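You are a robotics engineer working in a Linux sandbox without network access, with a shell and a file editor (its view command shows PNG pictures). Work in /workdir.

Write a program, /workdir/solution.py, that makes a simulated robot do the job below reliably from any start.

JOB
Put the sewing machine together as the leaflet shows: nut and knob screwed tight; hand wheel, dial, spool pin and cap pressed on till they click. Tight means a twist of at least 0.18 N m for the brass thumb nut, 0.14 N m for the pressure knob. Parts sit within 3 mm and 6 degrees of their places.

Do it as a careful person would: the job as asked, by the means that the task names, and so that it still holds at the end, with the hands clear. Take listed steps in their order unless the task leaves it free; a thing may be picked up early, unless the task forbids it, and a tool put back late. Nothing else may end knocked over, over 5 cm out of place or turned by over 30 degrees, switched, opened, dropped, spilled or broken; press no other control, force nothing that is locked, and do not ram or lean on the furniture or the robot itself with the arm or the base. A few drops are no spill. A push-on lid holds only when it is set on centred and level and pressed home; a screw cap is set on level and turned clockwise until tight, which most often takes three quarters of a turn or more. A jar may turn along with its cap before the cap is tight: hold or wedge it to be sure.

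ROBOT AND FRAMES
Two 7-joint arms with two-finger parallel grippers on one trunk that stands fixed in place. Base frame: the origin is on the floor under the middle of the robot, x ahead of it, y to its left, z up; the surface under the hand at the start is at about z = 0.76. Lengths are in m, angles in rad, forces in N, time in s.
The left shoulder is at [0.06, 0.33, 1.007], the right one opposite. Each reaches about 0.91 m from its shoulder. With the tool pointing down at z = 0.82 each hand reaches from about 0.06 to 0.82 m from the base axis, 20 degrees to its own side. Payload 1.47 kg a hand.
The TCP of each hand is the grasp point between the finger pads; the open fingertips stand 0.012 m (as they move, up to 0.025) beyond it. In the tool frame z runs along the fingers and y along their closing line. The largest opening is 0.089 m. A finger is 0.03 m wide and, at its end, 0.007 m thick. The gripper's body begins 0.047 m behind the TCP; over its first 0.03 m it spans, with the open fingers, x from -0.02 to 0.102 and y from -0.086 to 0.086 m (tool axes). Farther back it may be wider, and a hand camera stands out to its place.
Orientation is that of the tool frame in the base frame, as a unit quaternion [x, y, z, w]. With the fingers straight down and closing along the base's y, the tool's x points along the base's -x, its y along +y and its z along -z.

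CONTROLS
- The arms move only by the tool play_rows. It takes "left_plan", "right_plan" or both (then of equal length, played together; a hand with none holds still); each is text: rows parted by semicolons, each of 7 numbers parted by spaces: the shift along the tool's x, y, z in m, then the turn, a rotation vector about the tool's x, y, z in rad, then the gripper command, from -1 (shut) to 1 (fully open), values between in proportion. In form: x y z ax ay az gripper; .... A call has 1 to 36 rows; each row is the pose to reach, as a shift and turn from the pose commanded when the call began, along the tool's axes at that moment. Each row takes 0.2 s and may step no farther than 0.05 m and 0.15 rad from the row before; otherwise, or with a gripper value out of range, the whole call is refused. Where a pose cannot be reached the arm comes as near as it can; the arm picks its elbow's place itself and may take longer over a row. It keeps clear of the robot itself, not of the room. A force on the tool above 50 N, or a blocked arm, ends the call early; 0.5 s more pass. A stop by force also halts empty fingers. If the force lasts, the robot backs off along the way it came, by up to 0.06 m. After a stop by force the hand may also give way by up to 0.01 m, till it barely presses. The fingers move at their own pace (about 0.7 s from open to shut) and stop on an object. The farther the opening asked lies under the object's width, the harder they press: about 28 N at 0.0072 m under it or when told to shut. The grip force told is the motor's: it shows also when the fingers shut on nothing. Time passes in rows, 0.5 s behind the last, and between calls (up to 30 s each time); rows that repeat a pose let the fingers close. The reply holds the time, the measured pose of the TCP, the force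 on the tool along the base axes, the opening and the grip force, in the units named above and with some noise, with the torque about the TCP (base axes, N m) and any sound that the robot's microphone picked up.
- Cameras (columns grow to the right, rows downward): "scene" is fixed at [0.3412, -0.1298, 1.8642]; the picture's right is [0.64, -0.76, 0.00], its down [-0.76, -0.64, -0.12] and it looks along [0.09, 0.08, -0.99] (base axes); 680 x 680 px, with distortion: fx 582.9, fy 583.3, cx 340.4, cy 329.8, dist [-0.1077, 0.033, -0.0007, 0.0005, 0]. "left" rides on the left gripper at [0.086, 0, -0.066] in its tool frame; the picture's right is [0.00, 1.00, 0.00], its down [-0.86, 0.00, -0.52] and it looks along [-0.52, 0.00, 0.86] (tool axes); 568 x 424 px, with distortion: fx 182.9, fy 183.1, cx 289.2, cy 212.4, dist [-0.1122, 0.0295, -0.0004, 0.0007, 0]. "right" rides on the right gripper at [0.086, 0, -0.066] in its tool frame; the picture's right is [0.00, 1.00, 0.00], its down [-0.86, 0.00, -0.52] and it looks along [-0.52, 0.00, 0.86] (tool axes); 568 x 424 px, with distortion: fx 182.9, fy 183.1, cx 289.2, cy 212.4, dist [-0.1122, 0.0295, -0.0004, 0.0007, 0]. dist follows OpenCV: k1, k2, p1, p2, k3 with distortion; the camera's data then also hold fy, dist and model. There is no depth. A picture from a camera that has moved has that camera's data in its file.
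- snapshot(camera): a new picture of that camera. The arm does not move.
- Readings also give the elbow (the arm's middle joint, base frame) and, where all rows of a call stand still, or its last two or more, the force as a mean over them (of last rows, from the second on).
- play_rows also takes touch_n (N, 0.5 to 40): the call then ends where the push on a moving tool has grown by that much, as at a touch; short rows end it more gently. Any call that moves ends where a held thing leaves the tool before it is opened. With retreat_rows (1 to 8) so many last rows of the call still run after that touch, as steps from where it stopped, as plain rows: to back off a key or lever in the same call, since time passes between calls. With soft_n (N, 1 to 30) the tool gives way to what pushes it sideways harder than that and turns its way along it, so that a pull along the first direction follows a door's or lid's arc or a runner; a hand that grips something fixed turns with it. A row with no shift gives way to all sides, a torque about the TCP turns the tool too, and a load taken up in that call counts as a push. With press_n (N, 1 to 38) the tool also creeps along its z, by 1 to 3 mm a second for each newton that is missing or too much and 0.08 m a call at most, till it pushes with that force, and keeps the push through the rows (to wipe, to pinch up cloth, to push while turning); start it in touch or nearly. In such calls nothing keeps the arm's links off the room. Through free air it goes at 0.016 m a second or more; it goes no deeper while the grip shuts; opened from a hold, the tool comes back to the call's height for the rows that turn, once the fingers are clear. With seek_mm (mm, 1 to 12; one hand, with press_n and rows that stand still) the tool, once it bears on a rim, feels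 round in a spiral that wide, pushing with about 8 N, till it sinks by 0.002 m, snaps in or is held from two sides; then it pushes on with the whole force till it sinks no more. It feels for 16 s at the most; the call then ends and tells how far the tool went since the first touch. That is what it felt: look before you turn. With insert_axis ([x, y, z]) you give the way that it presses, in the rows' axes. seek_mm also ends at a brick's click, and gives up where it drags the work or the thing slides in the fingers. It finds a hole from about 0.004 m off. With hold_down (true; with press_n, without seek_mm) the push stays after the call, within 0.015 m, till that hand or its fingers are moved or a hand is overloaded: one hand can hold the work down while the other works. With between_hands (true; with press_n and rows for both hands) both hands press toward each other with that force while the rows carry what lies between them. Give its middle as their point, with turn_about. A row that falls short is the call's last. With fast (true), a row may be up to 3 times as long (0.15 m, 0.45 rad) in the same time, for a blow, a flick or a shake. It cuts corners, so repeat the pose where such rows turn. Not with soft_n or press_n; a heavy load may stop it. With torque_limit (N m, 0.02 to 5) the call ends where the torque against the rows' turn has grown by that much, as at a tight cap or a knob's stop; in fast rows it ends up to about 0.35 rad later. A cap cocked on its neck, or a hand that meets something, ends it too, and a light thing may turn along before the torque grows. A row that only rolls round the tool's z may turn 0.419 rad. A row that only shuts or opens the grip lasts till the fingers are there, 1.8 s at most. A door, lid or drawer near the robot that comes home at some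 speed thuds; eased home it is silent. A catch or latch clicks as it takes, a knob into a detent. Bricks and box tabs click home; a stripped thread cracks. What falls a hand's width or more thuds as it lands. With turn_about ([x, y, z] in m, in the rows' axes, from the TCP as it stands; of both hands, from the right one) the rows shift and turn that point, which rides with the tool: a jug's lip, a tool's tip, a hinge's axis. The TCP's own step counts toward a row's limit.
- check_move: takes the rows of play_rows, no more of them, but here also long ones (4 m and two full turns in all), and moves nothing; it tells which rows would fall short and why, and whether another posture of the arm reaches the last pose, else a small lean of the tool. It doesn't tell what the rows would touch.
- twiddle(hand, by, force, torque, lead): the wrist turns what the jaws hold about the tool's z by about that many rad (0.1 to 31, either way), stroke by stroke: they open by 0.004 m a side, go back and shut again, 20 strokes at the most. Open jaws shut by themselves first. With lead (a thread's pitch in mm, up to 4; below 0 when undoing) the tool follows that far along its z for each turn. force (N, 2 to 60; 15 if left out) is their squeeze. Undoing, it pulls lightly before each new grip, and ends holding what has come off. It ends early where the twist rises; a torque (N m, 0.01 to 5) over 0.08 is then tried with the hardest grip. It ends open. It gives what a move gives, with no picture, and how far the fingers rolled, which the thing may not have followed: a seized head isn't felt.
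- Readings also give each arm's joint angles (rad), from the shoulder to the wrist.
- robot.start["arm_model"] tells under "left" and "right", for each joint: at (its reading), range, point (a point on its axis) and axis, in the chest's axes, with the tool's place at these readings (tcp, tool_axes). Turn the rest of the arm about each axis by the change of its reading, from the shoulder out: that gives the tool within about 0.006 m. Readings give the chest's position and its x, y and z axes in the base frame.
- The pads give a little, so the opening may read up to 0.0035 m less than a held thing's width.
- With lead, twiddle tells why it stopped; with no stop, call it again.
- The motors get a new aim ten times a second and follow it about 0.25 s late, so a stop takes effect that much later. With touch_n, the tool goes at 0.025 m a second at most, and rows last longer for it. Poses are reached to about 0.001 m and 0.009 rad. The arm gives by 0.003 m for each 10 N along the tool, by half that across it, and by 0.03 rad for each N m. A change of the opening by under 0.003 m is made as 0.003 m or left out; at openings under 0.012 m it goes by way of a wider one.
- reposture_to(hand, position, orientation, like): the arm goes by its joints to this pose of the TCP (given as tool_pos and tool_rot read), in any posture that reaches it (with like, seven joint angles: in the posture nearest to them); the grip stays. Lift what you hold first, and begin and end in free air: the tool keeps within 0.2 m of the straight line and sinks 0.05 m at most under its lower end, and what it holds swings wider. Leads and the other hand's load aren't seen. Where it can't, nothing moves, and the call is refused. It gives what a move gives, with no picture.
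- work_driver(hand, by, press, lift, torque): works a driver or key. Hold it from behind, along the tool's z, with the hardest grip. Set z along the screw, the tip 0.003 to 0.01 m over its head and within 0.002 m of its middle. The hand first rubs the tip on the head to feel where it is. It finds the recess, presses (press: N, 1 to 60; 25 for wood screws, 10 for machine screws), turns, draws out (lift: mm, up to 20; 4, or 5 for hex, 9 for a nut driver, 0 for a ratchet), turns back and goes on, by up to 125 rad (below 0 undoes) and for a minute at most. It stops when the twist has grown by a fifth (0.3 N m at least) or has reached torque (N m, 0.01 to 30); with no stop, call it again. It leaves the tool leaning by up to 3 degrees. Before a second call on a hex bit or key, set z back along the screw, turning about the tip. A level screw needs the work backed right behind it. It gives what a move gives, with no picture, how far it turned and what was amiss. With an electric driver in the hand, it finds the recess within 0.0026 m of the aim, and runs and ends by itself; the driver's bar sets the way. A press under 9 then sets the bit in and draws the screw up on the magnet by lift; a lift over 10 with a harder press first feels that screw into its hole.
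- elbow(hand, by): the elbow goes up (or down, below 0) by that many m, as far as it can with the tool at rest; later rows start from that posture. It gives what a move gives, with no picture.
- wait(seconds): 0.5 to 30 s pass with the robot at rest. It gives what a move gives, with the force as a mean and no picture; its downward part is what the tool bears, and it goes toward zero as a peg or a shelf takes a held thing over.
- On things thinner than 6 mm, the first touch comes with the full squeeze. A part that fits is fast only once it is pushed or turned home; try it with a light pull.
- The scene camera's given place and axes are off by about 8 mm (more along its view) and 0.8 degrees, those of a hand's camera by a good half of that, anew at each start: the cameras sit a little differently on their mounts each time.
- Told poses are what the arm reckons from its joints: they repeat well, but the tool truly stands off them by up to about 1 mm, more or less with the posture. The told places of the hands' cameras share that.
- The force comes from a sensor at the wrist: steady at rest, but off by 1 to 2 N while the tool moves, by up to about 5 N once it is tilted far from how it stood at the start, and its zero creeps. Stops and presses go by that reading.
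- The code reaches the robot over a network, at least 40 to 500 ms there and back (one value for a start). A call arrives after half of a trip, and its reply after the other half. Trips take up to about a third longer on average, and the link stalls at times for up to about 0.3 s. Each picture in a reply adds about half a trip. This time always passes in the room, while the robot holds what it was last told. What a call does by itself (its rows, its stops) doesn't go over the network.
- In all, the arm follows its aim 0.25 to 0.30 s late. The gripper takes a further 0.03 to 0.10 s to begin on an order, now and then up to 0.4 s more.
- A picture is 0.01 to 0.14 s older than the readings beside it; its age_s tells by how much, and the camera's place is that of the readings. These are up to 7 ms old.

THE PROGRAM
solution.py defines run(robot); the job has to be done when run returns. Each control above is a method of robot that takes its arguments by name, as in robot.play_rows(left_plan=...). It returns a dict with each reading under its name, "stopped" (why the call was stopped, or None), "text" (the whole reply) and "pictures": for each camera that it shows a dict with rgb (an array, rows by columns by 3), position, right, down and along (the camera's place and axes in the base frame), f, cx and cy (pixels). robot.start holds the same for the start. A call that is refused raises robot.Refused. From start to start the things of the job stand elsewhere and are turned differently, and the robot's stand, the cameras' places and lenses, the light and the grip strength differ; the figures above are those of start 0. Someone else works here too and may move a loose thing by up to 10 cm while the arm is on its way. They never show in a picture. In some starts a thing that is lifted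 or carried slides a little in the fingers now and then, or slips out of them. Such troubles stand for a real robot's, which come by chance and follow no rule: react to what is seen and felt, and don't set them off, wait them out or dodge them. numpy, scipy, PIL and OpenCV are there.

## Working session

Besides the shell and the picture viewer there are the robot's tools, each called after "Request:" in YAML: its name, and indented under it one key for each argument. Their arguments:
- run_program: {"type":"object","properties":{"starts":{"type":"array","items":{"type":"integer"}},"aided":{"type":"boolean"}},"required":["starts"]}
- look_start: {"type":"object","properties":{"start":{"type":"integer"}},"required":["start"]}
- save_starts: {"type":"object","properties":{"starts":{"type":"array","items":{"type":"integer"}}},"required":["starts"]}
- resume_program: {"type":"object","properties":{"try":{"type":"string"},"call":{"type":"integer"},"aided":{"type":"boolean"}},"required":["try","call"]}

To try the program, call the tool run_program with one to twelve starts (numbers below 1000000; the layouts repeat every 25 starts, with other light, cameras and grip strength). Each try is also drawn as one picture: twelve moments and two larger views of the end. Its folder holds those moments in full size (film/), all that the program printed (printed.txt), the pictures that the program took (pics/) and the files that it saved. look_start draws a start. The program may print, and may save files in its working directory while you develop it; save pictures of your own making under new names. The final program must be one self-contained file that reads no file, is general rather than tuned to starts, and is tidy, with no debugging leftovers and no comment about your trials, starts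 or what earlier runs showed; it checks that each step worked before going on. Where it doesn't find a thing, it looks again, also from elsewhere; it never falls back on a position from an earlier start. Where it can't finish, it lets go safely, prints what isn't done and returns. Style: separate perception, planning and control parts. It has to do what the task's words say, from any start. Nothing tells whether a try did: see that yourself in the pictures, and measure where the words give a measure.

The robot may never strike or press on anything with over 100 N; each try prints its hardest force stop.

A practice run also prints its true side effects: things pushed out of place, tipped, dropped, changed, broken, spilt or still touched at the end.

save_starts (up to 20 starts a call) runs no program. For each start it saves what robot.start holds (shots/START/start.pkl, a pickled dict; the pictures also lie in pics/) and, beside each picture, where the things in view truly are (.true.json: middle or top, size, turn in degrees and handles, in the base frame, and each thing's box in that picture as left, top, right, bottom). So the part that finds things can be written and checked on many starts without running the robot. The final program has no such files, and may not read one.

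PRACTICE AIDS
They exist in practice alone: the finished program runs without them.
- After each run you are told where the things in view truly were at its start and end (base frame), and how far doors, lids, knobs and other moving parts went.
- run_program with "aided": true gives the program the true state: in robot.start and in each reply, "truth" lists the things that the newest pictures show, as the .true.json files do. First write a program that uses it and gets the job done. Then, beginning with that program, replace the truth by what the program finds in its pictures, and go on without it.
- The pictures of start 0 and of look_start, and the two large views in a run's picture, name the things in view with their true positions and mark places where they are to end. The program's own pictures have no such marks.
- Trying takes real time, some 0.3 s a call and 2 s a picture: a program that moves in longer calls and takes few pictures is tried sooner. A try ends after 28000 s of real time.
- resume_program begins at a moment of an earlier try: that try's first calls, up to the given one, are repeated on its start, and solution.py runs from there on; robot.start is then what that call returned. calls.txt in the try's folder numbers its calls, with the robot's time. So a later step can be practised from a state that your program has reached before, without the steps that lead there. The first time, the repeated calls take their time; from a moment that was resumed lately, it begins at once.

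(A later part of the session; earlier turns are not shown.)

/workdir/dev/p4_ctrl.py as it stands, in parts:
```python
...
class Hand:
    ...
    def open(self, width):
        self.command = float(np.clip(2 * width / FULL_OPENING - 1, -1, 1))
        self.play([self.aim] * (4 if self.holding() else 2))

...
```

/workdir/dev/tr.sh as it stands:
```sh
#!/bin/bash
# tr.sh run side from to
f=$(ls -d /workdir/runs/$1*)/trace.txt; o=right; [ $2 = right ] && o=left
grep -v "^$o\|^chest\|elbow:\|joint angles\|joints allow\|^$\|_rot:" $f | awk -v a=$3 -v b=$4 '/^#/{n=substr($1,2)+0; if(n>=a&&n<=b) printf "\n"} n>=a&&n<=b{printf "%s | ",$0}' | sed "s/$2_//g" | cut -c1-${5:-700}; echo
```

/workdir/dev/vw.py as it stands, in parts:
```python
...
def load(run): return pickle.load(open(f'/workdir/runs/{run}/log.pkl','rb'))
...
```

```bash
cd /workdir; grep -i -n "sound\|click\|thud\|heard" runs/018_start29/trace.txt | head -20; dev/tr.sh 018 right 353 364
```

```text
2262:heard: snap
2696:heard: pop
2885:heard: snap
3549:heard: snap
3596:heard: pop
3712:heard: thud
3734:heard: thud

#353 snapshot {'camera': 'right'} | 
#354 play_rows {'plan': '4 rows .. -0.00059 0.00023 0.00730 0.00638 0.02661 -0.00027 -1.00000'} | t: 1176.1 | tool_pos: [0.5178, -0.0826, 0.9882] | force: [1.6, -0.1, 0.9] | mean force: [1.67, 0.0, 0.98] | torque: [0.01, 0.24, -0.01] | grip_width: 0.0059 | grasp_force: 27.1 | 
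#355 play_rows {'plan': '9 rows .. 0.00028 -0.00004 0.01749 0.00000 0.00000 0.00000 -1.00000', 'touch_n': 4.0} | t: 1178.6 | tool_pos: [0.5173, -0.083, 0.9763] | force: [1.6, -0.1, 1.4] | torque: [0.01, 0.23, 0.0] | grip_width: 0.0059 | grasp_force: 27.0 | stopped in row 8 (right hand): the force on the tool changed by as much as was asked; the commanded pose now lies on the row's line, as far along as the tool got | 
#356 play_rows {'plan': '12 rows .. 0.00000 0.00000 0.00000 0.00000 0.00000 0.00000 -1.00000', 'press_n': 8, 'insert_axis': [0.0199, -0.0024, 0.9998]} | t: 1181.9 | tool_pos: [0.5181, -0.0826, 0.9762] | force: [0.7, -0.9, 7.1] | mean force: [0.12, -1.14, 7.1] | torque: [-0.01, 0.26, 0.0] | grip_width: 0.0059 | grasp_force: 26.9 | 
#357 play_rows {'plan': '12 rows .. 0.00000 0.00000 0.00000 0.00000 0.00000 0.00000 -1.00000', 'press_n': 14, 'insert_axis': [0.0139, -0.0023, 0.9999]} | t: 1185.2 | tool_pos: [0.5183, -0.0824, 0.976] | force: [-2.1, -2.6, 15.0] | mean force: [-1.61, -2.39, 13.49] | torque: [-0.08, 0.37, -0.01] | grip_width: 0.0059 | grasp_force: 26.9 | 
#358 play_rows {'plan': '12 rows .. 0.00000 0.00000 0.00000 0.00000 0.00000 0.00000 -1.00000', 'press_n': 20, 'insert_axis': [0.0139, -0.0043, 0.9999]} | t: 1188.5 | tool_pos: [0.5178, -0.0827, 0.975] | force: [-4.4, -4.2, 19.9] | mean force: [-5.11, -4.64, 19.42] | torque: [-0.1, 0.47, 0.0] | grip_width: 0.0059 | grasp_force: 26.5 | heard: snap | 
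#359 play_rows {'plan': '12 rows .. 0.00000 0.00000 0.00000 0.00000 0.00000 0.00000 -1.00000', 'press_n': 27, 'insert_axis': [0.0119, -0.0043, 0.9999]} | t: 1191.9 | tool_pos: [0.5201, -0.0828, 0.9645] | force: [-1.7, -4.7, 23.7] | mean force: [-3.07, -4.97, 22.93] | torque: [-0.06, 0.39, 0.01] | grip_width: 0.0059 | grasp_force: 26.7 | 
#360 play_rows {'plan': '12 rows .. 0.00000 0.00000 0.00000 0.00000 0.00000 0.00000 -1.00000', 'press_n': 34, 'insert_axis': [0.0039, -0.0003, 1.0]} | t: 1195.2 | tool_pos: [0.5204, -0.0829, 0.9637] | force: [-5.8, -7.2, 33.7] | mean force: [-5.6, -7.18, 33.07] | torque: [-0.13, 0.51, 0.01] | grip_width: 0.0059 | grasp_force: 27.3 | 
#361 play_rows {'plan': '2 rows .. 0.00000 0.00000 0.00000 0.00000 0.00000 0.00000 -1.00000'} | t: 1196.5 | tool_pos: [0.5205, -0.0828, 0.9637] | force: [-5.4, -7.1, 33.5] | mean force: [-5.63, -7.17, 33.6] | torque: [-0.14, 0.55, 0.0] | grip_width: 0.0059 | grasp_force: 26.5 | 
#362 snapshot {'camera': 'right'} | 
#363 play_rows {'plan': '4 rows .. 0.00000 0.00000 0.00000 0.00000 0.00000 0.00000 -0.63820'} | t: 1199.9 | tool_pos: [0.5205, -0.0829, 0.9637] | force: [1.8, -0.3, 1.2] | mean force: [1.69, -0.3, 1.21] | torque: [0.03, 0.27, -0.01] | grip_width: 0.0159 | grasp_force: 0.0 | 
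#364 play_rows {'plan': '5 rows .. -0.00030 0.00000 -0.03000 0.00000 0.00000 0.00000 -0.63820'} | t: 1201.8 | tool_pos: [0.5172, -0.0825, 0.9724] | force: [1.8, -0.1, 1.3] | mean force: [1.75, -0.17, 1.39] | torque: [0.01, 0.26, -0.03] | grip_width: 0.0159 | grasp_force: 0.1 | 
```

```bash
cd /workdir; dev/tr.sh 018 right 383 399 520; dev/tr.sh 018 left 425 437 520
```

```text
#383 play_rows {'plan': '5 rows .. 0.00000 0.00013 -0.03253 0.00000 0.00000 0.00000 -1.00000'} | t: 1243.0 | tool_pos: [0.5174, -0.0819, 1.0038] | force: [1.7, 0.1, 1.2] | mean force: [1.57, 0.01, 1.19] | torque: [-0.02, 0.25, -0.02] | grip_width: 0.0059 | grasp_force: 27.2 | heard: pop | 
#384 snapshot {'camera': 'right'} | 
#385 play_rows {'plan': '24 rows .. -0.00048 -0.00343 0.01179 -0.08996 0.08955 1.58085 -1.00000'} | t: 1249.9 | tool_pos: [0.5147, -0.0833, 0.9922] | force: [1.5, 0.2, 1.4] | mean force: [1.52, 0.12, 1.46] | torque: [-0.04, 0.25, -0.02] | grip_width: 0.0059 | grasp_force: 26.8 | 
#386 snapshot {'camera': 'right'} | 
#387 play_rows {'plan': '4 rows .. -0.00266 -0.00059 0.00960 -0.00551 0.02436 0.00201 -1.00000'} | t: 1252.5 | tool_pos: [0.5128, -0.0825, 0.9821] | force: [1.5, 0.3, 1.5] | mean force: [1.59, 0.23, 1.42] | torque: [-0.05, 0.26, -0.03] | grip_width: 0.0059 | grasp_force: 27.1 | 
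#388 play_rows {'plan': '9 rows .. -0.00237 -0.00007 0.01655 0.00000 0.00000 0.00000 -1.00000', 'touch_n': 4.0} | t: 1254.6 | tool_pos: [0.5122, -0.0825, 0.9743] | force: [1.6, 0.3, 1.7] | torque: [-0.03, 0.33, 0.0] | grip_width: 0.0059 | grasp_force: 26.8 | stopped in row 6 (right hand): the force on the tool changed by as much as was asked; the commanded pose now lies on the row's line, as far along as the tool got | 
#389 play_rows {'plan': '5 rows .. -0.00124 -0.00001 0.00883 0.00000 0.00000 0.00000 -1.00000', 'touch_n': 4.0} | t: 1256.0 | tool_pos: [0.5118, -0.0824, 0.974] | force: [2.2, 0.4, 1.2] | torque: [-0.03, 0.34, 0.0] | grip_width: 0.0059 | grasp_force: 26.5 | stopped in row 3 (right hand): the force on the tool changed by as much as was asked; the commanded pose now lies on the row's line, as far along as the tool got | 
#390 play_rows {'plan': '12 rows .. 0.00000 0.00000 0.00000 0.00000 0.00000 0.00000 -1.00000', 'press_n': 8, 'insert_axis': [-0.1475, -0.0071, 0.989], 'seek_mm': 4} | t: 1263.8 | tool_pos: [0.5122, -0.0833, 0.973] | force: [2.4, 1.3, 1.8] | mean force: [1.74, -1.25, 8.77] | torque: [-0.01, 0.26, 0.0] | grip_width: 0.0059 | grasp_force: 27.0 | the right tool went since the first touch: [-0.0002, -0.0011, 0.0002] | stopped in row 12 (right hand): it sank and bears again, or is held from two sides; the commanded pose 
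#391 play_rows {'plan': '12 rows .. 0.00000 0.00000 0.00000 0.00000 0.00000 0.00000 -1.00000', 'press_n': 8, 'insert_axis': [-0.1712, 0.0057, 0.9852]} | t: 1267.1 | tool_pos: [0.5122, -0.0833, 0.9723] | force: [1.3, 1.4, 7.3] | mean force: [0.82, 1.08, 7.15] | torque: [0.04, 0.3, 0.01] | grip_width: 0.0059 | grasp_force: 27.2 | 
#392 play_rows {'plan': '12 rows .. 0.00000 0.00000 0.00000 0.00000 0.00000 0.00000 -1.00000', 'press_n': 14, 'insert_axis': [-0.1731, 0.0075, 0.9849]} | t: 1270.5 | tool_pos: [0.5123, -0.0832, 0.9718] | force: [-1.4, 0.0, 14.7] | mean force: [-1.35, 0.08, 13.41] | torque: [-0.03, 0.36, -0.01] | grip_width: 0.0059 | grasp_force: 25.8 | 
#393 play_rows {'plan': '12 rows .. 0.00000 0.00000 0.00000 0.00000 0.00000 0.00000 -1.00000', 'press_n': 20, 'insert_axis': [-0.177, 0.0077, 0.9842]} | t: 1273.8 | tool_pos: [0.5131, -0.0828, 0.9708] | force: [-1.3, -1.8, 20.4] | mean force: [-1.7, -1.38, 19.18] | torque: [-0.1, 0.36, -0.01] | grip_width: 0.0059 | grasp_force: 26.8 | heard: snap | 
#394 play_rows {'plan': '12 rows .. 0.00000 0.00000 0.00000 0.00000 0.00000 0.00000 -1.00000', 'press_n': 27, 'insert_axis': [-0.1829, 0.008, 0.9831]} | t: 1277.1 | tool_pos: [0.5136, -0.0829, 0.9701] | force: [-2.9, -2.7, 27.1] | mean force: [-3.07, -2.82, 26.17] | torque: [-0.18, 0.32, -0.01] | grip_width: 0.0059 | grasp_force: 27.0 | 
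#395 play_rows {'plan': '12 rows .. 0.00000 0.00000 0.00000 0.00000 0.00000 0.00000 -1.00000', 'press_n': 34, 'insert_axis': [-0.1867, 0.0144, 0.9823]} | t: 1280.5 | tool_pos: [0.5149, -0.083, 0.9648] | force: [-4.1, -4.2, 34.0] | mean force: [-3.85, -3.77, 31.73] | torque: [-0.23, 0.31, -0.02] | grip_width: 0.0059 | grasp_force: 26.6 | 
#396 play_rows {'plan': '2 rows .. 0.00000 0.00000 0.00000 0.00000 0.00000 0.00000 -1.00000'} | t: 1281.8 | tool_pos: [0.5149, -0.083, 0.9648] | force: [-3.9, -3.8, 34.0] | mean force: [-4.06, -4.0, 33.96] | torque: [-0.26, 0.32, -0.03] | grip_width: 0.0059 | grasp_force: 26.5 | 
#397 snapshot {'camera': 'right'} | 
#398 play_rows {'plan': '4 rows .. 0.00000 0.00000 0.00000 0.00000 0.00000 0.00000 -0.63820'} | t: 1285.1 | tool_pos: [0.5149, -0.0829, 0.9649] | force: [1.1, 0.1, 1.7] | mean force: [1.16, 0.16, 1.83] | torque: [-0.03, 0.23, -0.02] | grip_width: 0.0159 | grasp_force: 0.0 | 
#399 play_rows {'plan': '5 rows .. 0.00567 0.00000 -0.02946 0.00000 0.00000 0.00000 -0.63820'} | t: 1287.0 | tool_pos: [0.512, -0.0848, 0.9717] | force: [1.7, 0.2, 1.7] | mean force: [1.55, 0.06, 1.76] | torque: [-0.05, 0.29, -0.01] | grip_width: 0.0159 | grasp_force: 0.0 | 


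#425 play_rows {'plan': '4 rows .. 0.00751 -0.00054 0.00077 -0.00078 0.02464 0.00268 -1.00000'} | t: 1341.1 | tool_pos: [0.4653, -0.0236, 0.9221] | force: [0.1, -0.6, -0.4] | mean force: [0.2, -0.55, -0.25] | torque: [0.08, -0.02, 0.02] | grip_width: 0.0275 | grasp_force: 28.1 | 
#426 play_rows {'plan': '10 rows .. 0.01834 0.00003 0.00053 0.00000 0.00000 0.00000 -1.00000', 'touch_n': 4.0} | t: 1343.1 | tool_pos: [0.4713, -0.0247, 0.9224] | force: [-0.4, 0.0, 0.9] | torque: [0.06, -0.05, 0.04] | grip_width: 0.0275 | grasp_force: 27.8 | stopped in row 6 (left hand): the force on the tool changed by as much as was asked; the commanded pose now lies on the row's line, as far along as the tool got | 
#427 play_rows {'plan': '7 rows .. 0.01234 0.00002 0.00032 0.00000 0.00000 0.00000 -1.00000', 'touch_n': 4.0} | t: 1344.5 | tool_pos: [0.4712, -0.0247, 0.9223] | force: [-0.2, -0.3, 0.3] | torque: [0.09, -0.03, 0.03] | grip_width: 0.0275 | grasp_force: 28.4 | stopped in row 3 (left hand): the force on the tool changed by as much as was asked; the commanded pose now lies on the row's line, as far along as the tool got | 
#428 play_rows {'plan': '12 rows .. 0.00000 0.00000 0.00000 0.00000 0.00000 0.00000 -1.00000', 'press_n': 8, 'insert_axis': [0.9997, 0.002, 0.0263], 'seek_mm': 4} | t: 1347.6 | tool_pos: [0.4788, -0.0243, 0.9244] | force: [-1.0, -0.6, 0.0] | mean force: [-5.21, 0.2, 1.72] | torque: [0.04, 0.04, 0.02] | grip_width: 0.0275 | grasp_force: 28.1 | the left tool went since the first touch: [0.0075, 0.0006, 0.0017] | stopped in row 12 (left hand): it sank and bears again, or is held from two sides; the commanded pose is n
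#429 play_rows {'plan': '12 rows .. 0.00000 0.00000 0.00000 0.00000 0.00000 0.00000 -1.00000', 'press_n': 8, 'insert_axis': [1.0, -0.002, -0.0045]} | t: 1350.9 | tool_pos: [0.4797, -0.0244, 0.9243] | force: [-6.6, 2.0, 2.0] | mean force: [-7.45, 2.45, 2.33] | torque: [0.05, 0.16, 0.07] | grip_width: 0.0275 | grasp_force: 27.9 | 
#430 play_rows {'plan': '12 rows .. 0.00000 0.00000 0.00000 0.00000 0.00000 0.00000 -1.00000', 'press_n': 14, 'insert_axis': [0.9999, -0.003, -0.0127]} | t: 1354.2 | tool_pos: [0.4803, -0.0244, 0.9245] | force: [-13.9, 6.0, 5.0] | mean force: [-13.51, 5.26, 4.64] | torque: [0.14, 0.23, 0.07] | grip_width: 0.0275 | grasp_force: 27.8 | 
#431 play_rows {'plan': '12 rows .. 0.00000 0.00000 0.00000 0.00000 0.00000 0.00000 -1.00000', 'press_n': 20, 'insert_axis': [0.9999, -0.0026, -0.0167]} | t: 1357.6 | tool_pos: [0.4839, -0.0246, 0.9253] | force: [-20.3, 8.3, 8.1] | mean force: [-18.86, 7.74, 7.64] | torque: [0.2, 0.51, 0.08] | grip_width: 0.0275 | grasp_force: 27.7 | heard: snap | 
#432 play_rows {'plan': '12 rows .. 0.00000 0.00000 0.00000 0.00000 0.00000 0.00000 -1.00000', 'press_n': 27, 'insert_axis': [0.9996, -0.0033, -0.0269]} | t: 1360.9 | tool_pos: [0.4998, -0.0244, 0.9322] | force: [-21.7, 9.1, 15.9] | mean force: [-22.4, 9.58, 13.45] | torque: [0.15, 0.54, 0.31] | grip_width: 0.0281 | grasp_force: 28.7 | 
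#433 play_rows {'plan': '12 rows .. 0.00000 0.00000 0.00000 0.00000 0.00000 0.00000 -1.00000', 'press_n': 34, 'insert_axis': [0.9998, 0.004, -0.0199]} | t: 1364.2 | tool_pos: [0.5505, -0.0248, 0.9427] | force: [-12.6, 6.9, 23.9] | mean force: [-18.58, 9.12, 22.2] | torque: [0.25, 0.57, 0.84] | grip_width: 0.0284 | grasp_force: 27.6 | heard: pop | 
#434 play_rows {'plan': '2 rows .. 0.00000 0.00000 0.00000 0.00000 0.00000 0.00000 -1.00000'} | t: 1365.5 | tool_pos: [0.5509, -0.0247, 0.9427] | force: [-12.3, 7.2, 24.0] | mean force: [-12.44, 7.15, 24.04] | torque: [0.27, 0.48, 0.68] | grip_width: 0.0284 | grasp_force: 28.4 | 
#435 snapshot {'camera': 'left'} | 
#436 play_rows {'plan': '4 rows .. 0.00000 0.00000 0.00000 0.00000 0.00000 0.00000 -0.30787'} | t: 1368.9 | tool_pos: [0.5442, -0.0266, 0.9435] | force: [-8.9, 0.8, 2.4] | mean force: [-8.85, 0.94, 2.41] | torque: [0.12, 0.21, 0.14] | grip_width: 0.0313 | grasp_force: 0.6 | 
#437 play_rows {'plan': '5 rows .. -0.00053 0.00000 -0.03000 0.00000 0.00000 0.00000 -0.30787'} | t: 1371.3 | tool_pos: [0.5455, -0.0196, 0.9543] | force: [-8.3, -0.6, 1.6] | mean force: [-8.2, -1.37, 0.5] | torque: [0.08, 0.24, 0.11] | grip_width: 0.0308 | grasp_force: 0.7 | 
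```

```bash
cd /workdir; ls runs/018_start29 | head -30; ls start0 start0/pics; cat runs/018_start29/calls.txt | tail -5; python - <<'E'
import json
d=json.load(open('/workdir/shots/4/pics/000_scene.true.json'))
for t in d['things']: print({k:v for k,v in t.items() if k!='box'})
E
```

```text
calls.txt
film
film.png
pics
printed.txt
solution.py
state_258.pkl
state_303.pkl
state_334.pkl
state_405.pkl
trace.txt
views.pkl
start0:
pics

start0/pics:
000_left.json
000_left.png
000_right.json
000_right.png
000_scene.json
000_scene.png
519 1667.5 s snapshot
520 1670.4 s play_rows
521 1670.8 s snapshot
522 1692.1 s play_rows
523 1693.6 s play_rows
{'name': 'feed dog', 'centre': [0.631, 0.287, 0.777], 'size': [0.028, 0.02, 0.015], 'yaw': 100.0, 'tilt': 0, 'foot_top_z': [0.769, 0.784]}
{'name': 'bobbin case', 'centre': [0.476, 0.142, 0.773], 'size': [0.032, 0.032, 0.009], 'yaw': -11.0, 'tilt': 0, 'foot_top_z': [0.769, 0.778]}
{'name': 'pink bobbin', 'centre': [0.327, 0.281, 0.771], 'size': [0.02, 0.019, 0.012], 'yaw': -118.0, 'tilt': 38, 'foot_top_z': [0.757, 0.784]}
{'name': 'pink bobbin', 'centre': [0.328, 0.151, 0.771], 'size': [0.02, 0.019, 0.012], 'yaw': -27.0, 'tilt': 41, 'foot_top_z': [0.758, 0.784]}
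{'name': 'needle plate', 'centre': [0.605, 0.145, 0.785], 'size': [0.059, 0.092, 0.017], 'yaw': -90.0, 'tilt': 0, 'foot_top_z': [0.777, 0.794]}
{'name': 'machine arm', 'centre': [0.638, -0.051, 0.834], 'size': [0.216, 0.059, 0.131], 'yaw': -90.0, 'tilt': 0, 'foot_top_z': [0.769, 0.9]}
{'name': 'top cover', 'centre': [0.38, -0.048, 0.79], 'size': [0.164, 0.038, 0.027], 'yaw': -90.0, 'tilt': 0, 'foot_top_z': [0.777, 0.804]}
{'name': 'needle bar', 'centre': [0.615, 0.23, 0.836], 'size': [0.014, 0.014, 0.125], 'yaw': -90.0, 'tilt': 0, 'foot_top_z': [0.773, 0.898]}
{'name': 'felt pad', 'centre': [0.38, -0.25, 0.779], 'size': [0.028, 0.027, 0.004], 'yaw': -90.0, 'tilt': 0, 'foot_top_z': [0.777, 0.781]}
{'name': 'pink cotton reel', 'centre': [0.367, -0.348, 0.789], 'size': [0.025, 0.024, 0.04], 'yaw': 21.0, 'tilt': 0, 'foot_top_z': [0.769, 0.809]}
{'name': 'brass thumb nut', 'centre': [0.406, -0.176, 0.776], 'size': [0.027, 0.026, 0.014], 'yaw': 149.0, 'tilt': 0, 'foot_top_z': [0.769, 0.783]}
{'name': 'pressure knob', 'centre': [0.561, 0.323, 0.768], 'size': [0.025, 0.024, 0.017], 'yaw': 117.0, 'tilt': 0, 'foot_top_z': [0.76, 0.777]}
{'name': 'hand wheel', 'centre': [0.616, -0.268, 0.805], 'size': [0.072, 0.072, 0.031], 'yaw': -180.0, 'tilt': 90, 'foot_top_z': [0.768, 0.842]}
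{'name': 'tension dial', 'centre': [0.375, 0.15, 0.783], 'size': [0.028, 0.028, 0.03], 'yaw': -90.0, 'tilt': 90, 'foot_top_z': [0.769, 0.797]}
{'name': 'spool pin', 'centre': [0.615, -0.335, 0.805], 'size': [0.016, 0.016, 0.065], 'yaw': -90.0, 'tilt': 0, 'foot_top_z': [0.773, 0.838]}
{'name': 'spool cap', 'centre': [0.31, -0.099, 0.766], 'size': [0.024, 0.024, 0.012], 'yaw': -153.0, 'tilt': 0, 'foot_top_z': [0.76, 0.772]}
```

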